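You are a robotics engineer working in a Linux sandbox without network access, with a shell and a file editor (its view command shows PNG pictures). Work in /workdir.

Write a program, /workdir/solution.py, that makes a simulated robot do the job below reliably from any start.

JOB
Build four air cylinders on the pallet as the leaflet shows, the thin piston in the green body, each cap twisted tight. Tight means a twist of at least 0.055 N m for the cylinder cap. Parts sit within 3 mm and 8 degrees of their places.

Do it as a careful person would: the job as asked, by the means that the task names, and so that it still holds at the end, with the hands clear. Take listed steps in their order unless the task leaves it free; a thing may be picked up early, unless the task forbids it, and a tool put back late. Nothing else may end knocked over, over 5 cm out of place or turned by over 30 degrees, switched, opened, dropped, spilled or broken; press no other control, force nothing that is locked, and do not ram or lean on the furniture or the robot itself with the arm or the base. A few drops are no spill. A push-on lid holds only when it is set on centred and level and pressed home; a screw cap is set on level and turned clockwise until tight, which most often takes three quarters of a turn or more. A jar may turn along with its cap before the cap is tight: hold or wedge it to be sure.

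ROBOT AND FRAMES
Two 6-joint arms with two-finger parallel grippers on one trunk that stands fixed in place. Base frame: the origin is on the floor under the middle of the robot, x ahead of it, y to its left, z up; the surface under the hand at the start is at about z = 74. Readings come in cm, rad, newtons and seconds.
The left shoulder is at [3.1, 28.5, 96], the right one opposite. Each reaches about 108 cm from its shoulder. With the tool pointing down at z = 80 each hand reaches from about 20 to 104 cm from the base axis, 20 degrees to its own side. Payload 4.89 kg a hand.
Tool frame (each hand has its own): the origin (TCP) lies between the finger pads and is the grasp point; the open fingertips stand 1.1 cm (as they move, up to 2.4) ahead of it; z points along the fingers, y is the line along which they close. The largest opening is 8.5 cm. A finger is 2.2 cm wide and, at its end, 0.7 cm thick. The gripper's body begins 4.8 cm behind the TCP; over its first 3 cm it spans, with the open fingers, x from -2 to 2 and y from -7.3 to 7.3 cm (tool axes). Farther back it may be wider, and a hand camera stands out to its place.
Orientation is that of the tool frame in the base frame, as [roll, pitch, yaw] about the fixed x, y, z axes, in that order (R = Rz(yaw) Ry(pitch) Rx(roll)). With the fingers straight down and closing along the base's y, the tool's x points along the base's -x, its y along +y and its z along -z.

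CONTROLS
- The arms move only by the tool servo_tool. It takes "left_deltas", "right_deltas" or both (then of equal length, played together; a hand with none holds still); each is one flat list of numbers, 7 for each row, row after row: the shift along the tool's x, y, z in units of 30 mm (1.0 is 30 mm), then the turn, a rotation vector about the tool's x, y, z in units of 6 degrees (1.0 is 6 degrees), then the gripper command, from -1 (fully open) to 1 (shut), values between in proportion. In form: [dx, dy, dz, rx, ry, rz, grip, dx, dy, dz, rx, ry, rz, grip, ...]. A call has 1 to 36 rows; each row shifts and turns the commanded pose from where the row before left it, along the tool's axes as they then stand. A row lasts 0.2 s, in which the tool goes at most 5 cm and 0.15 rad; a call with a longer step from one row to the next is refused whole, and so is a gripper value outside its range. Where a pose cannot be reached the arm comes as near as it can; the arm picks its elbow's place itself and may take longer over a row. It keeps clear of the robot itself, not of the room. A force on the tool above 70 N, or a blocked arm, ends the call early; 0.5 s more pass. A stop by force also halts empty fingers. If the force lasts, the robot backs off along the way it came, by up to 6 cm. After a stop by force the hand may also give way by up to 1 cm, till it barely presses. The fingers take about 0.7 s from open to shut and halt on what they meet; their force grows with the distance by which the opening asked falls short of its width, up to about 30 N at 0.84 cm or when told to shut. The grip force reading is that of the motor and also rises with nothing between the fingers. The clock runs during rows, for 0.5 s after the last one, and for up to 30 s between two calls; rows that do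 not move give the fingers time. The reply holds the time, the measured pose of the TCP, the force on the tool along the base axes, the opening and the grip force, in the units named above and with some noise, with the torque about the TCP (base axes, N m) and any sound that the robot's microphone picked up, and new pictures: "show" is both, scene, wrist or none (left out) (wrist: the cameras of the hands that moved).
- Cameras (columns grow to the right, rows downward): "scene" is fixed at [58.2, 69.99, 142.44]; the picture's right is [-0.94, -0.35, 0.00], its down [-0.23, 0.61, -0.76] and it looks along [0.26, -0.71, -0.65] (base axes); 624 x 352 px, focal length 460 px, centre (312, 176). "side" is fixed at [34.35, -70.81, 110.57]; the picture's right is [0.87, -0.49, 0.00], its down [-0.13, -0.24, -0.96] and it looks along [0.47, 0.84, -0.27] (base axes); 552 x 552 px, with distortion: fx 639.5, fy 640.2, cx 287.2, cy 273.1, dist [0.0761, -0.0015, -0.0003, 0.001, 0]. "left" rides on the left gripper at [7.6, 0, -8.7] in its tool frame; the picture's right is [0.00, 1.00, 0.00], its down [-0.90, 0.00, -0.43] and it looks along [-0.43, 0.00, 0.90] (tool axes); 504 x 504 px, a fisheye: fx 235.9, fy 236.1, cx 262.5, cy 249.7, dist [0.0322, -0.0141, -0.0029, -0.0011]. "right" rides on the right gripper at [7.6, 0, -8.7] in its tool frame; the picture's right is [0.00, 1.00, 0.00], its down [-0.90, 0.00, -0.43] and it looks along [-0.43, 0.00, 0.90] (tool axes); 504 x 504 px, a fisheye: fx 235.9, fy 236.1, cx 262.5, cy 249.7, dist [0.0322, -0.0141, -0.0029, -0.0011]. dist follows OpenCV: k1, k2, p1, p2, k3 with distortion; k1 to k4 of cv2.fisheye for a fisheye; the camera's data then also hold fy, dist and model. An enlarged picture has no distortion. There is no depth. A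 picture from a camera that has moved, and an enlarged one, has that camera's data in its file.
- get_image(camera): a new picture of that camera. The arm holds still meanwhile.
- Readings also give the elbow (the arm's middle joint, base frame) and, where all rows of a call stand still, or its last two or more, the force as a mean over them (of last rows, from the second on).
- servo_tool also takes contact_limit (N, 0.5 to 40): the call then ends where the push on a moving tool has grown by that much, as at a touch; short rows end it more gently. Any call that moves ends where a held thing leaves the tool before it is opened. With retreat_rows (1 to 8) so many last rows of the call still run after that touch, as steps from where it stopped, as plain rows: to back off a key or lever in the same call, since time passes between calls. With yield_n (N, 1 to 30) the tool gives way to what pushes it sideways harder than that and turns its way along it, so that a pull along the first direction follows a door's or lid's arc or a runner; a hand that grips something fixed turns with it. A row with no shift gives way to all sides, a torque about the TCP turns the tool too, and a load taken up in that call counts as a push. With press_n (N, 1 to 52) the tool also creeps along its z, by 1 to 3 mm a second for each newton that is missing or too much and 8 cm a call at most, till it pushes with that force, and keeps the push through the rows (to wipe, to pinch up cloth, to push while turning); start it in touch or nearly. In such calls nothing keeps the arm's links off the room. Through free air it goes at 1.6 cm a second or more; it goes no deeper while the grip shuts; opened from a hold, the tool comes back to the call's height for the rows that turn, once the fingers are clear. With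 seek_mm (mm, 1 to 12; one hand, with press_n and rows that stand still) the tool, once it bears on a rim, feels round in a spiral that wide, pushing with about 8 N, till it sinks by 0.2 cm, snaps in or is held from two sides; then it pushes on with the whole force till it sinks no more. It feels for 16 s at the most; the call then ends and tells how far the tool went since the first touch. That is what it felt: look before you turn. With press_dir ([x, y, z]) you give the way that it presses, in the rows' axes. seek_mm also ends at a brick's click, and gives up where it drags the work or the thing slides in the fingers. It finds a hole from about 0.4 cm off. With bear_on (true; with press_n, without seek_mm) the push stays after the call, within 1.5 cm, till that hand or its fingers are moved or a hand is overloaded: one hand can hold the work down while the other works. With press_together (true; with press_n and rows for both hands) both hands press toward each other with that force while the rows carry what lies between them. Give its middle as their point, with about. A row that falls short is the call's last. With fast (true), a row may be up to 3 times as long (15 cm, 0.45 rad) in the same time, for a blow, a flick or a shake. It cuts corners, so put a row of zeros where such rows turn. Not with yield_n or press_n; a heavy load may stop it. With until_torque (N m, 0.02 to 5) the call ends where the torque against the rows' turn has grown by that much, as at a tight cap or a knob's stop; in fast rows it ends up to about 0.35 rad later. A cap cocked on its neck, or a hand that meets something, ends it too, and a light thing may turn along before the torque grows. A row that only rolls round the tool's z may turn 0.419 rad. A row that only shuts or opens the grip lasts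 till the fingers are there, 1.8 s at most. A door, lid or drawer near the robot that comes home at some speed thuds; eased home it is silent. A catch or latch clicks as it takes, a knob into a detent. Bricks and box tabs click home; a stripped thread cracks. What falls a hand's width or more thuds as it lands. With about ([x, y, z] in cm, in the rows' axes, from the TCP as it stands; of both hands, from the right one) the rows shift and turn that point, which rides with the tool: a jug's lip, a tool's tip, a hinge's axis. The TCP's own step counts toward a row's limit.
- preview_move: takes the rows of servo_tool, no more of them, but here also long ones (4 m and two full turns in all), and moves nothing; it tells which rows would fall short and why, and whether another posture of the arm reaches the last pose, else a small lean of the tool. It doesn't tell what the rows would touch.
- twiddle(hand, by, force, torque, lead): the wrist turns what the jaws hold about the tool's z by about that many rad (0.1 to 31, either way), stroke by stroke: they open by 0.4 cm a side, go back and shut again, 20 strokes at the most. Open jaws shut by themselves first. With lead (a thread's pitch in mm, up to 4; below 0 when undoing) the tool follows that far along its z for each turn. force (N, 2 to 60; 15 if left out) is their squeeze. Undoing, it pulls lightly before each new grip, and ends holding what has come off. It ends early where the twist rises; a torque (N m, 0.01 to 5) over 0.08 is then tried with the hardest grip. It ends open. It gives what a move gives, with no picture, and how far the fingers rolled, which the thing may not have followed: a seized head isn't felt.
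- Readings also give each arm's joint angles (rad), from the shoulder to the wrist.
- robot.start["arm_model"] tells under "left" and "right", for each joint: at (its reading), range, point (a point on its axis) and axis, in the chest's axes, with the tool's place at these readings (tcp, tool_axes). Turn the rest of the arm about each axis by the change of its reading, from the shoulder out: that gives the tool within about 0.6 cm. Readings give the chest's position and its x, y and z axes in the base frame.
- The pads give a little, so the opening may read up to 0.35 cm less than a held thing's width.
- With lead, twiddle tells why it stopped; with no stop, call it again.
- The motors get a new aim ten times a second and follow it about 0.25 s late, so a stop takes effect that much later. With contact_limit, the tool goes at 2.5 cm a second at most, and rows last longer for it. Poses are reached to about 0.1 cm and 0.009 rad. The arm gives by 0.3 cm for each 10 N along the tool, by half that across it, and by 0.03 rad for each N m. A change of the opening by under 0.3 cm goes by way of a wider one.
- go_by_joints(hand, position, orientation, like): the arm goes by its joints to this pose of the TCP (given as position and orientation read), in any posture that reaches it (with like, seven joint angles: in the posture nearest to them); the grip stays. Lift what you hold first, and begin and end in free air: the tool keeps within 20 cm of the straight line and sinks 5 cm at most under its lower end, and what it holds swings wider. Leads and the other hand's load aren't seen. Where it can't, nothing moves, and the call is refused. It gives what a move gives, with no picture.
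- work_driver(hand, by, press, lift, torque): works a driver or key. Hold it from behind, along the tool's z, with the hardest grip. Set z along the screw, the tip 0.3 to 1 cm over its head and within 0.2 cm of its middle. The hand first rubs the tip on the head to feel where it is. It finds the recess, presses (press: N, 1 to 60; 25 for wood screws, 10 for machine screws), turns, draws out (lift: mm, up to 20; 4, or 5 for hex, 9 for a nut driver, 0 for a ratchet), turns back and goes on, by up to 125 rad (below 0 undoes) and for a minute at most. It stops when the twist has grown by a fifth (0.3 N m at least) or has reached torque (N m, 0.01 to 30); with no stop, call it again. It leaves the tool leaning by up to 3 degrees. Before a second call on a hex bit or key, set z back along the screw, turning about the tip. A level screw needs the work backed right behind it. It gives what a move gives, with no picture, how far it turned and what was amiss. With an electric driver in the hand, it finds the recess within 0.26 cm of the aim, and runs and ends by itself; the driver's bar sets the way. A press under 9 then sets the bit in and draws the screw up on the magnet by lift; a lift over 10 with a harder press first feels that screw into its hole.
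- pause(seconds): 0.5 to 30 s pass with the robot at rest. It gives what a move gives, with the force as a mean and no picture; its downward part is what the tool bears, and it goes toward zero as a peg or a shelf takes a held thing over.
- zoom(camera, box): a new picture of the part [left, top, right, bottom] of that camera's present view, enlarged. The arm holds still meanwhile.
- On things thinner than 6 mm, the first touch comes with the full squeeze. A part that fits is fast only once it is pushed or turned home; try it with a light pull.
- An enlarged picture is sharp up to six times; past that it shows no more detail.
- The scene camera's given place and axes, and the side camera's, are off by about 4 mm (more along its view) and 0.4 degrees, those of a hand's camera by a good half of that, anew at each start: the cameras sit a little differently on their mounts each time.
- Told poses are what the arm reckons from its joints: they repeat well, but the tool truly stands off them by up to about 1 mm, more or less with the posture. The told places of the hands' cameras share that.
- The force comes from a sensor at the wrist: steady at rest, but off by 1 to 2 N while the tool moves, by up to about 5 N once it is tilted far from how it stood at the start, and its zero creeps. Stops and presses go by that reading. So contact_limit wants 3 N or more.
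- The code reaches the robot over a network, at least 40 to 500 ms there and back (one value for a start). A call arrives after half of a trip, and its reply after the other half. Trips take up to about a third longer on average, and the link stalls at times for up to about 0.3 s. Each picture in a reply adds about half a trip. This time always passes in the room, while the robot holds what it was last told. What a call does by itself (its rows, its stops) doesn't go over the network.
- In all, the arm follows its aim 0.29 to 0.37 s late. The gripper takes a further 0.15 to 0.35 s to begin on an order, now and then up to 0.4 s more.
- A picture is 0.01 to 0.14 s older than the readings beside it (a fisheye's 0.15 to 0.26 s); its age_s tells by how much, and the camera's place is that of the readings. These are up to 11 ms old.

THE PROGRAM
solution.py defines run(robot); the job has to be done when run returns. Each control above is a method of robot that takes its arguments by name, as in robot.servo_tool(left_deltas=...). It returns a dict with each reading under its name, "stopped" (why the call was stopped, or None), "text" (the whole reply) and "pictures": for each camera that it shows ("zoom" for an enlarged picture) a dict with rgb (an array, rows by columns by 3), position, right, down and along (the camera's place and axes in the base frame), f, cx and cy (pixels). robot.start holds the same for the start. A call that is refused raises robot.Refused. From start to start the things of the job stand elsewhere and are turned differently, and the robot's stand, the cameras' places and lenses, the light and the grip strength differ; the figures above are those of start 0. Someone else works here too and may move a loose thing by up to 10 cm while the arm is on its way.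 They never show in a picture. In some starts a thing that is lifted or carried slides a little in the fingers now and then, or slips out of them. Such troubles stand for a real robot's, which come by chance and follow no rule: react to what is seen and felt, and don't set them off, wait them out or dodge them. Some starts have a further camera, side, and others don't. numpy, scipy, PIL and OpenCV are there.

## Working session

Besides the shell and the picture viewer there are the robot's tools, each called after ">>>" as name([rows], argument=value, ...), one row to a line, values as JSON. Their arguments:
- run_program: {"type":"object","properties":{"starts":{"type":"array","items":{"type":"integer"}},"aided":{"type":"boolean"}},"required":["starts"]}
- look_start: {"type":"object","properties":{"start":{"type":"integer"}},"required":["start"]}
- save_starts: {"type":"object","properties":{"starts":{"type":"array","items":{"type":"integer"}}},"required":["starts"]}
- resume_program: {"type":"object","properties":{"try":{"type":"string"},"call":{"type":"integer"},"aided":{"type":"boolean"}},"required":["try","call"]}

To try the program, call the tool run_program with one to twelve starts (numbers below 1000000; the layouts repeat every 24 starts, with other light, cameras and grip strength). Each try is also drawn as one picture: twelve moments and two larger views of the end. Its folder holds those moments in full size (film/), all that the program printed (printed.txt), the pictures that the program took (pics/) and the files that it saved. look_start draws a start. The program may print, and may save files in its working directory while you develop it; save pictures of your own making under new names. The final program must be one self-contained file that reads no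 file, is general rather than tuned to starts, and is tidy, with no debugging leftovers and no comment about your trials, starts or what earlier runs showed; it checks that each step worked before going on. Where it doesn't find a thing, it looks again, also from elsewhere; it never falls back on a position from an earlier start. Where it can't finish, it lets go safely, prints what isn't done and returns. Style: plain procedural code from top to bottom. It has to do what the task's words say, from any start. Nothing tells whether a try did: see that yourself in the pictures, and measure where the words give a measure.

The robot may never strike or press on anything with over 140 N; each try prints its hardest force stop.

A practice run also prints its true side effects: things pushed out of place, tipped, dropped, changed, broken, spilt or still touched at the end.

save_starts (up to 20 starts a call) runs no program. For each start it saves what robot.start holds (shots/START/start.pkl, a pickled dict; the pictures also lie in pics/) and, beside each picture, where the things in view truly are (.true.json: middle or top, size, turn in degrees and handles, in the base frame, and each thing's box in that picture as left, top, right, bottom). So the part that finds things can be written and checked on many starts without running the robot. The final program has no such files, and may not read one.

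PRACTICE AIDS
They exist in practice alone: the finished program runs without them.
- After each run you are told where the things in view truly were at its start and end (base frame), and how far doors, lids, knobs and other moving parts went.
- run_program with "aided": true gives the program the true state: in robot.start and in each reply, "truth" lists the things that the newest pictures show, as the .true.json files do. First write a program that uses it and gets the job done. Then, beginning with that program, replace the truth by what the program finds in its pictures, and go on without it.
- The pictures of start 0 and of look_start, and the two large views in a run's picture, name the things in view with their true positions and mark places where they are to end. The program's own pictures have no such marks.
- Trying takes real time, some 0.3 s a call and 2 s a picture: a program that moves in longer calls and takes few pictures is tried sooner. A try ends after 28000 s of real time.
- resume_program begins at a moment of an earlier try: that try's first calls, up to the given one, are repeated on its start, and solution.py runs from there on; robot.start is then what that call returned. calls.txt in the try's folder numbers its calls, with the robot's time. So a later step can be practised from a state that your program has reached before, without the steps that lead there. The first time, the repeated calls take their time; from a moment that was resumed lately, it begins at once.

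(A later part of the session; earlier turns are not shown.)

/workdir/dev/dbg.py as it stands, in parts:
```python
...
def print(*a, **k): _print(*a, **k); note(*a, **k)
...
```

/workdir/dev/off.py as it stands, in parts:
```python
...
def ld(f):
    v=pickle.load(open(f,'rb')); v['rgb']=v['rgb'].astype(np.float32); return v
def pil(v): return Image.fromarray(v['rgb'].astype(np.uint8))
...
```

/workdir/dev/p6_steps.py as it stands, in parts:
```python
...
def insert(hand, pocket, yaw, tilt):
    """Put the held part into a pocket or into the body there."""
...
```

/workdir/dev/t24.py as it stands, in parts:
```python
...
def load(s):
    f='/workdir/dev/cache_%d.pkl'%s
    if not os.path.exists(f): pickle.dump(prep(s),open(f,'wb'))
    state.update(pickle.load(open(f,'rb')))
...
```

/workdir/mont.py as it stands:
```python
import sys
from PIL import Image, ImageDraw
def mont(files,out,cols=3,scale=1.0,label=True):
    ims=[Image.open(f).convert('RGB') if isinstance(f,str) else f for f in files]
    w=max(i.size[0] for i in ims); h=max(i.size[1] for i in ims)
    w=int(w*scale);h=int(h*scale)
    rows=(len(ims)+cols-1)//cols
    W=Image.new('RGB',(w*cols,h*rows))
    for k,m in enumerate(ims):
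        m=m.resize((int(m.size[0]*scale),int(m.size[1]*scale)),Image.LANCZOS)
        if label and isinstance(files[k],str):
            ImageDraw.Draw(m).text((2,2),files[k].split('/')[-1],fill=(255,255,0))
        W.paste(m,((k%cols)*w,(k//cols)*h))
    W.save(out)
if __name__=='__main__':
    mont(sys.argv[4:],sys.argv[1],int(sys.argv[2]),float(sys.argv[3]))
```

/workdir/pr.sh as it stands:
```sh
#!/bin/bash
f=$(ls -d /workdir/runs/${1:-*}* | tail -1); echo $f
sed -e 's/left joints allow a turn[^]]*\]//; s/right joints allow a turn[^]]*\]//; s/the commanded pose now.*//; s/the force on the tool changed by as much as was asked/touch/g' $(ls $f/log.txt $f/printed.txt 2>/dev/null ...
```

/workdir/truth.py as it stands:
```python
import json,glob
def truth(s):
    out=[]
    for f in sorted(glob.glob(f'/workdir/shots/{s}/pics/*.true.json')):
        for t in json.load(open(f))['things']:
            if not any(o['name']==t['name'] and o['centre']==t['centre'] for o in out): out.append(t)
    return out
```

View /workdir/m.png

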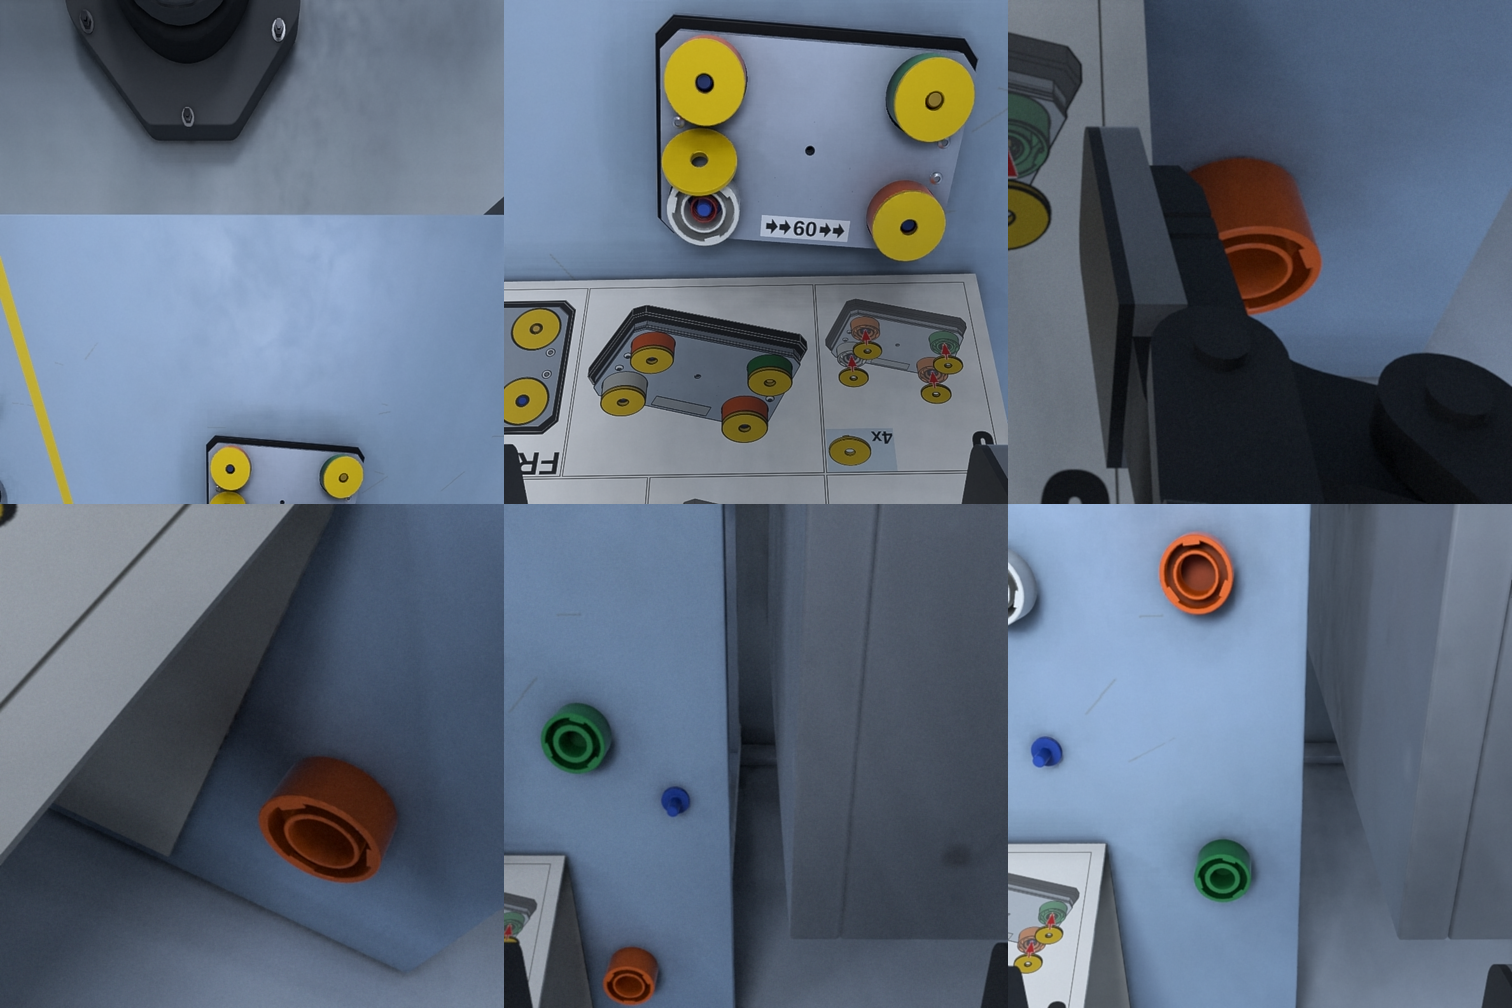

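View /workdir/m2.png

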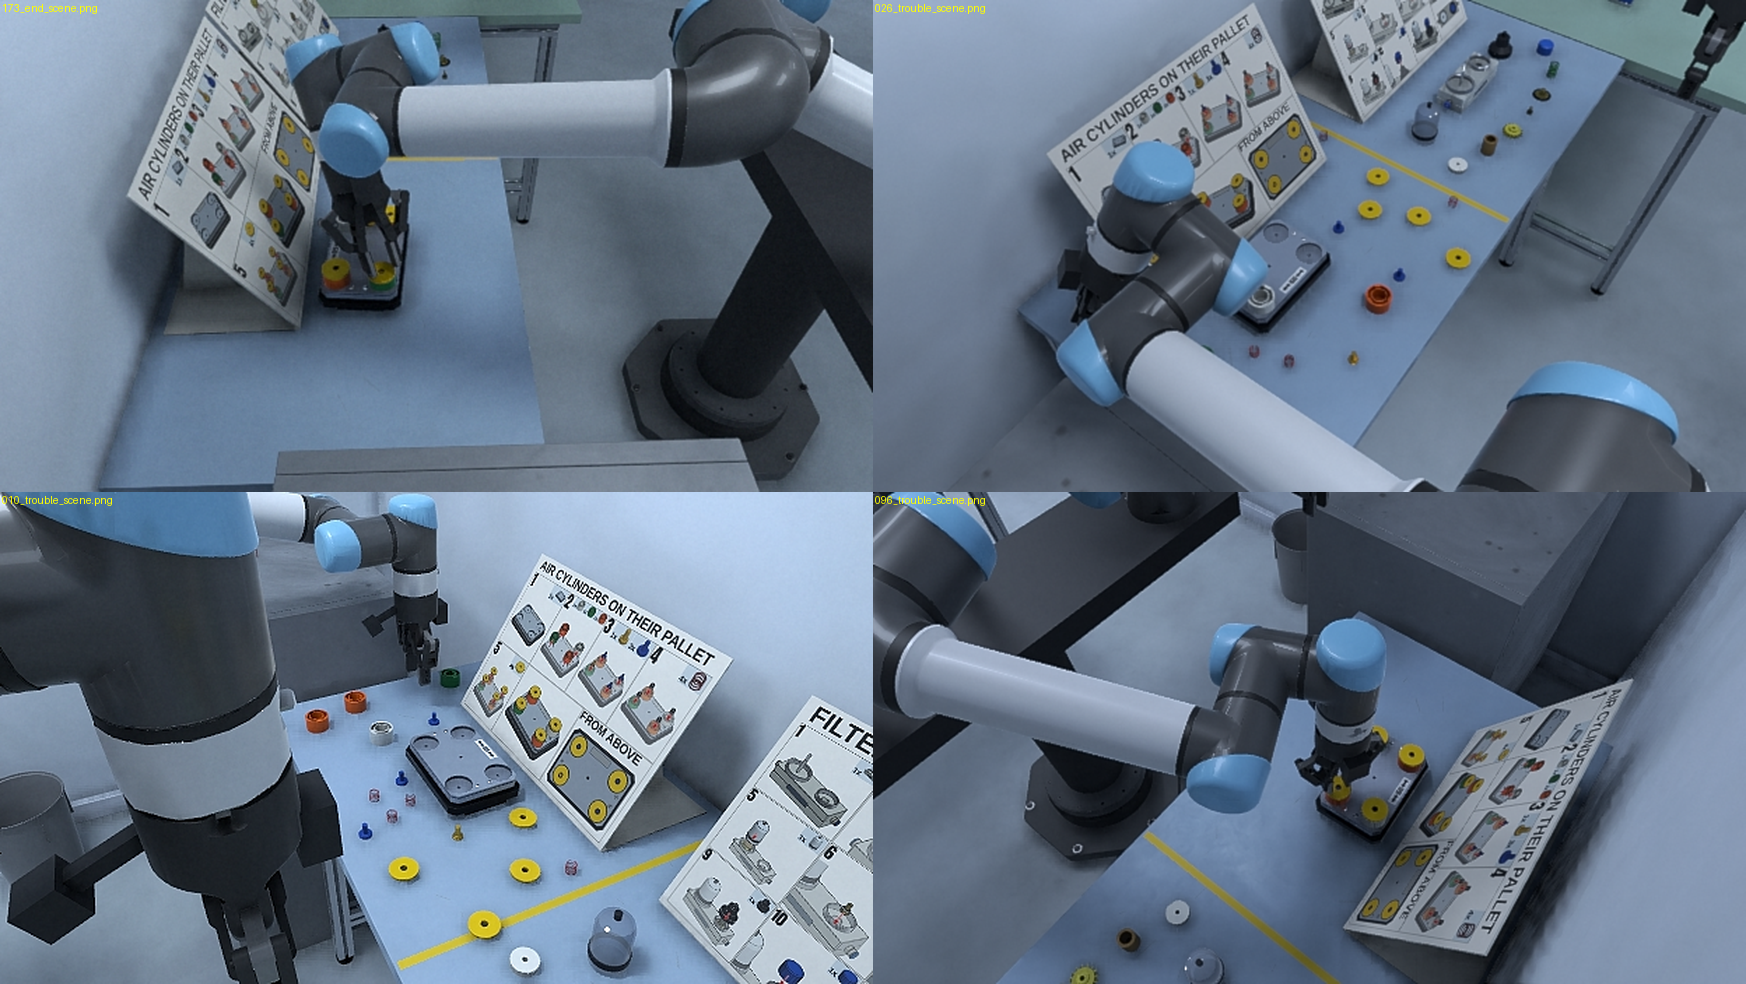

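```bash
cd /workdir; python3 - <<'EOF'
import pickle,glob,numpy as np
f=glob.glob('shots/*/start.pkl')[0]; s=pickle.load(open(f,'rb'))
for h in ('left',):
    m=s['arm_model'][h]
    print(m if not isinstance(m,dict) else "\n".join(f"{k}: {v}" for k,v in m.items()))
EOF
./pr.sh 031_start98 200 | grep -A28 Trouble | grep -v "^overview"; grep -h "  bear 46" runs/0{29,30,31}*/log.txt | awk '{gsub(/[\[\]]/," "); print $6}' | sort -n | head -5
```

```text
at: [-0.18815, 0.13963, 0.0, 1.5783, 1.71793, 1.57027, -0.18884]
range: [[-2.96706, 2.96706], [-1.65806, 1.95477], [0.0, 0.0], [0.03491, 2.86234], [-1.15192, 4.76475], [-2.96706, 2.96706], [-3.05433, 3.05433]]
point: [[6.0, 42.0, 0.0], [8.58, 28.44, 0.0], [8.58, 28.44, 0.0], [11.94, 42.42, 42.09], [50.03, 49.67, 36.34], [52.41, 37.19, 36.34], [62.23, 39.06, 26.34]]
axis: [[0.0, 0.0, -1.0], [-0.187, 0.9824, 0.0], [0.0, 0.0, 0.0], [-0.187, 0.9824, 0.0], [0.187, -0.9824, 0.0], [0.9824, 0.187, 0.0001], [-0.0001, 0.0004, 1.0]]
slides: [False, False, False, False, False, False, False]
tcp: [62.23, 39.05, 12.14]
tool_axes: [[-1.0, 0.0007, -0.0001], [0.0007, 1.0, -0.0004], [0.0001, -0.0004, -1.0]]
Trouble: the cap did not come tight.
#96 t 741.4 [77.51  7.57 83.3 ]
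pallet [80.748 13.533 78.04 ] 0.82
parts
hover [77.7  7.6 80.4] 1.5 30 right 0
#105   seated [-0.011  0.085  0.014] [0.2 0.2] 0.73
  zero [ 0.1   0.    0.2  -0.03] touch [-0.058 -0.03  -0.001]
  bear 18 0 [77.65  7.67 82.7 ] [-3.1   -2.2   17.7   -0.009]
  bear 33 0 [77.63  7.71 82.66] [-6.5   -3.9   33.2   -0.026]
  bear 46 0 [77.64  7.64 82.65] [-4.6  -3.1  45.9  -0.06]
  bear 46 25 [77.61  7.68 82.65] [-1.4   -0.9   44.9    0.111]
  bear 46 8.75 [77.66  7.71 82.65] [-3.1   -0.3   45.2    0.101]
  bear 46 8.75 [77.66  7.69 82.66] [-2.5   -1.1   47.4   -0.029]
  bear 46 8.75 [77.66  7.71 82.65] [-1.    -0.7   45.1    0.081]
  bear 46 8.75 [77.65  7.72 82.65] [-1.1   -0.9   47.8    0.111]
  twists [ 0.021  0.004 -0.03   0.141  0.131  0.     0.11   0.141]
#106   seated [-0.067 -0.093  0.04 ] [0.3 0.1] 0.72
#107
Cylinder 1 (orange body): done.
Cylinder 2 (silver body): done.
Cylinder 3 (green body): done.
Cylinder 4 (orange body): done.
79.94
81.88
82.16
82.32
82.33
```

```bash
cd /workdir; python3 - <<'EOF'
from PIL import Image
import glob
im=Image.open(glob.glob('runs/031_start98/*trouble*')[0]).crop((280,130,420,250)).resize((700,600),Image.LANCZOS)
import sys; sys.path.insert(0,'dev')
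from off import ld,pil,mont
mont([im,pil(ld('runs/031_start98/095_done.pkl')),pil(ld('runs/031_start98/105_done.pkl'))],'m.png',3,0.8)
EOF
```

```text
(no output)
```

View /workdir/m.png

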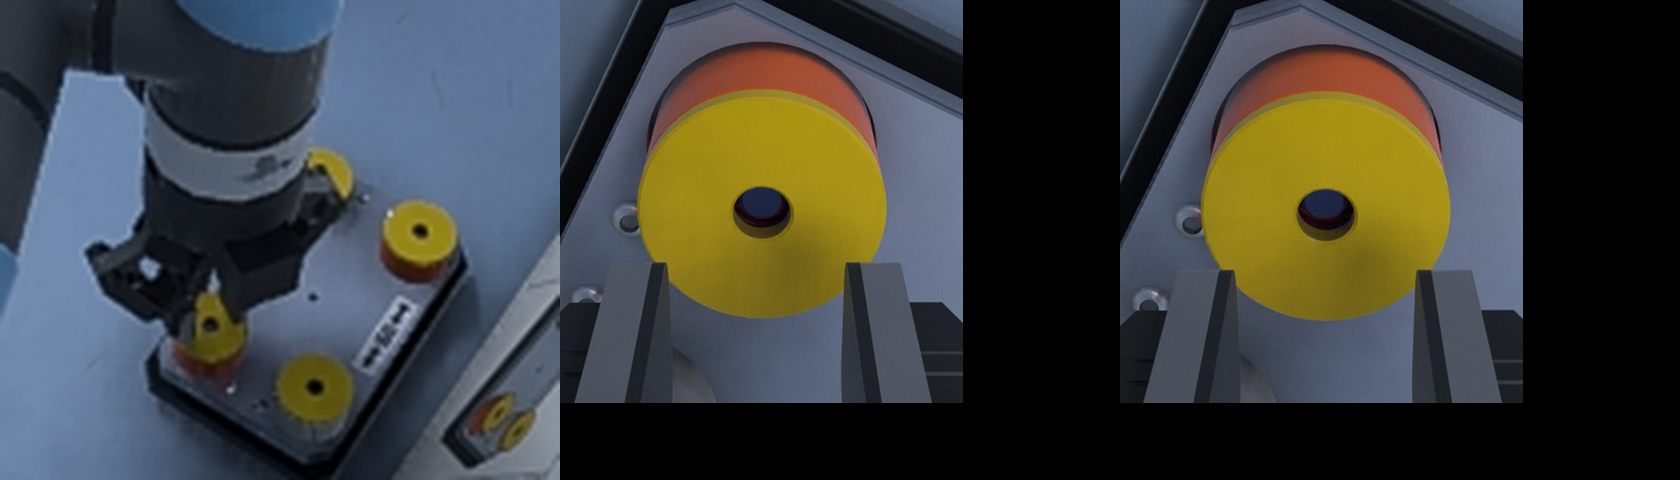

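```bash
cd /workdir/dev; cat t22.py; cat e19.py | head -60; ls ../runs/*/*stray.pkl | awk -F/ '{print $3}' | uniq -c
```

```text
from off import *
import time
fs=sorted(glob.glob('/workdir/runs/025_start53/*_stray.pkl'))
cases=[(0,'wide piston',(65.8,-2),74),(1,'spring',(66.9,6.1),74),(2,'thin piston',(70.4,-17.3),74),(3,'orange body',(70.1,-4.6),74),(4,'wide piston',(83.2,.4),78.04),(2,'spring',(71.2,-9),74),(3,'wide piston',(65.8,-2),74),(1,'spring',(69.6,13.2),74),(0,'spring',(65.8,-2),74),(0,'thin piston',(65.8,-2),74),(3,'silver body',(70.1,-4.6),74),(4,'silver body',(83.2,.4),78.04)]
def one(c):
    i,kind,xy,z=c
    V=[ld(f) for f in fs[2*i:2*i+2]]; t0=time.time()
    rests=np.array([xy[0]+.8,xy[1]-.6,74])+grid(.25,2,2,0)
    if z>75: rests=np.vstack([rests+dz*UP for dz in (0,3.42,4.04,5.9)])
    foot,axes,share=fit_fallen(V,kind,rests)
    a=axes[:,2]; mid=foot+a*PARTS[kind][0]/2
    print(kind,xy,mid,'lean %.0f head %.0f share %.2f'%(np.degrees(np.arccos(a[2])),np.degrees(np.arctan2(a[1],a[0])),share),'support %.2f'%(mid[2]-extent(kind,-axes[2])),'%.1fs'%(time.time()-t0))
    model=part_model(kind) if kind=='spring' else outline_model(kind)
    out=[]
    for v in V:
        u=project(v,mid)*2; out.append(draw(v,model,foot,axes,2).crop((u[0]-160,u[1]-160,u[0]+160,u[1]+160)))
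    return out
W=Image.new('RGB',(6*320,4*320))
for k,c in enumerate(cases):
    for j,im in enumerate(one(c)): W.paste(im,((k%6)*320,(k//6*2+j)*320))
W.save('/workdir/m.png')
def topple(kind, t0, t1, spots_):
    part=max((p for p in state['parts'] if p['kind']==kind and p['axes'][2,2]>.99),key=lambda p:-p['foot'][0])
    plans=[(*best_yaw(h,s+.3*UP,t1,5.2),h,best_yaw(h,part['foot']+UP,t0,2*PARTS[kind][1]+1.2),s) for h in SIDES for s in spots_]
    least,yaw,h,(l0,y0),spot=max(plans,key=lambda p:min(p[0],p[3][0]))
    note('TOPPLE',kind,part['foot'],spot,least,yaw,h,l0,y0)
    if min(least,l0)<0: return
    use(h); pick(h,part,y0,t0); return examine(kind,set_down(h,spot,yaw,t1))
def attempt(f,*a):
    try: return f(*a)
    except Trouble as t: print('TROUBLE',t, snap('tr')); recover()
def run(robot):
    begin(robot); prepare()
    A=state['pallet'][0][1]>6
    p,R=state['pallet']
    todo=(('wide piston',25,-65,0),('spring',20,-65,0),('silver body',20,-65,0),('cap',35,-70,0)) if A else (('thin piston',25,-65,0),('spring',20,-65,1),('green body',20,-65,0),('wide piston',25,-65,0))
    for kind,t0,t1,pal in todo:
        q=attempt(topple,kind,t0,t1,[p+R@[-3.5,0,0]] if pal else [free_spot(y) for y in (-12,0,12)])
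        if q and kind=='green body':
            q['foot'],q['axes']=end_for_end(kind,q['foot'],q['axes']); attempt(stand_up,q)
    save(look(state['hand'],p,7),'mark'); snap('mid')
    survey(p)
    for part in [q for q in state['parts'] if q['axes'][2,2]<.99]:
        for _ in range(3):
            if part and part['axes'][2,2]<.99: part=attempt(stand_up,part)
    withdraw()
     10 025_start53
     16 028_start73
     24 028_start77
      2 029_start34
      4 030_start76
      6 030_start79
      2 031_start100
      2 031_start101
     22 031_start102
     30 031_start105
      2 031_start106
      2 031_start107
```

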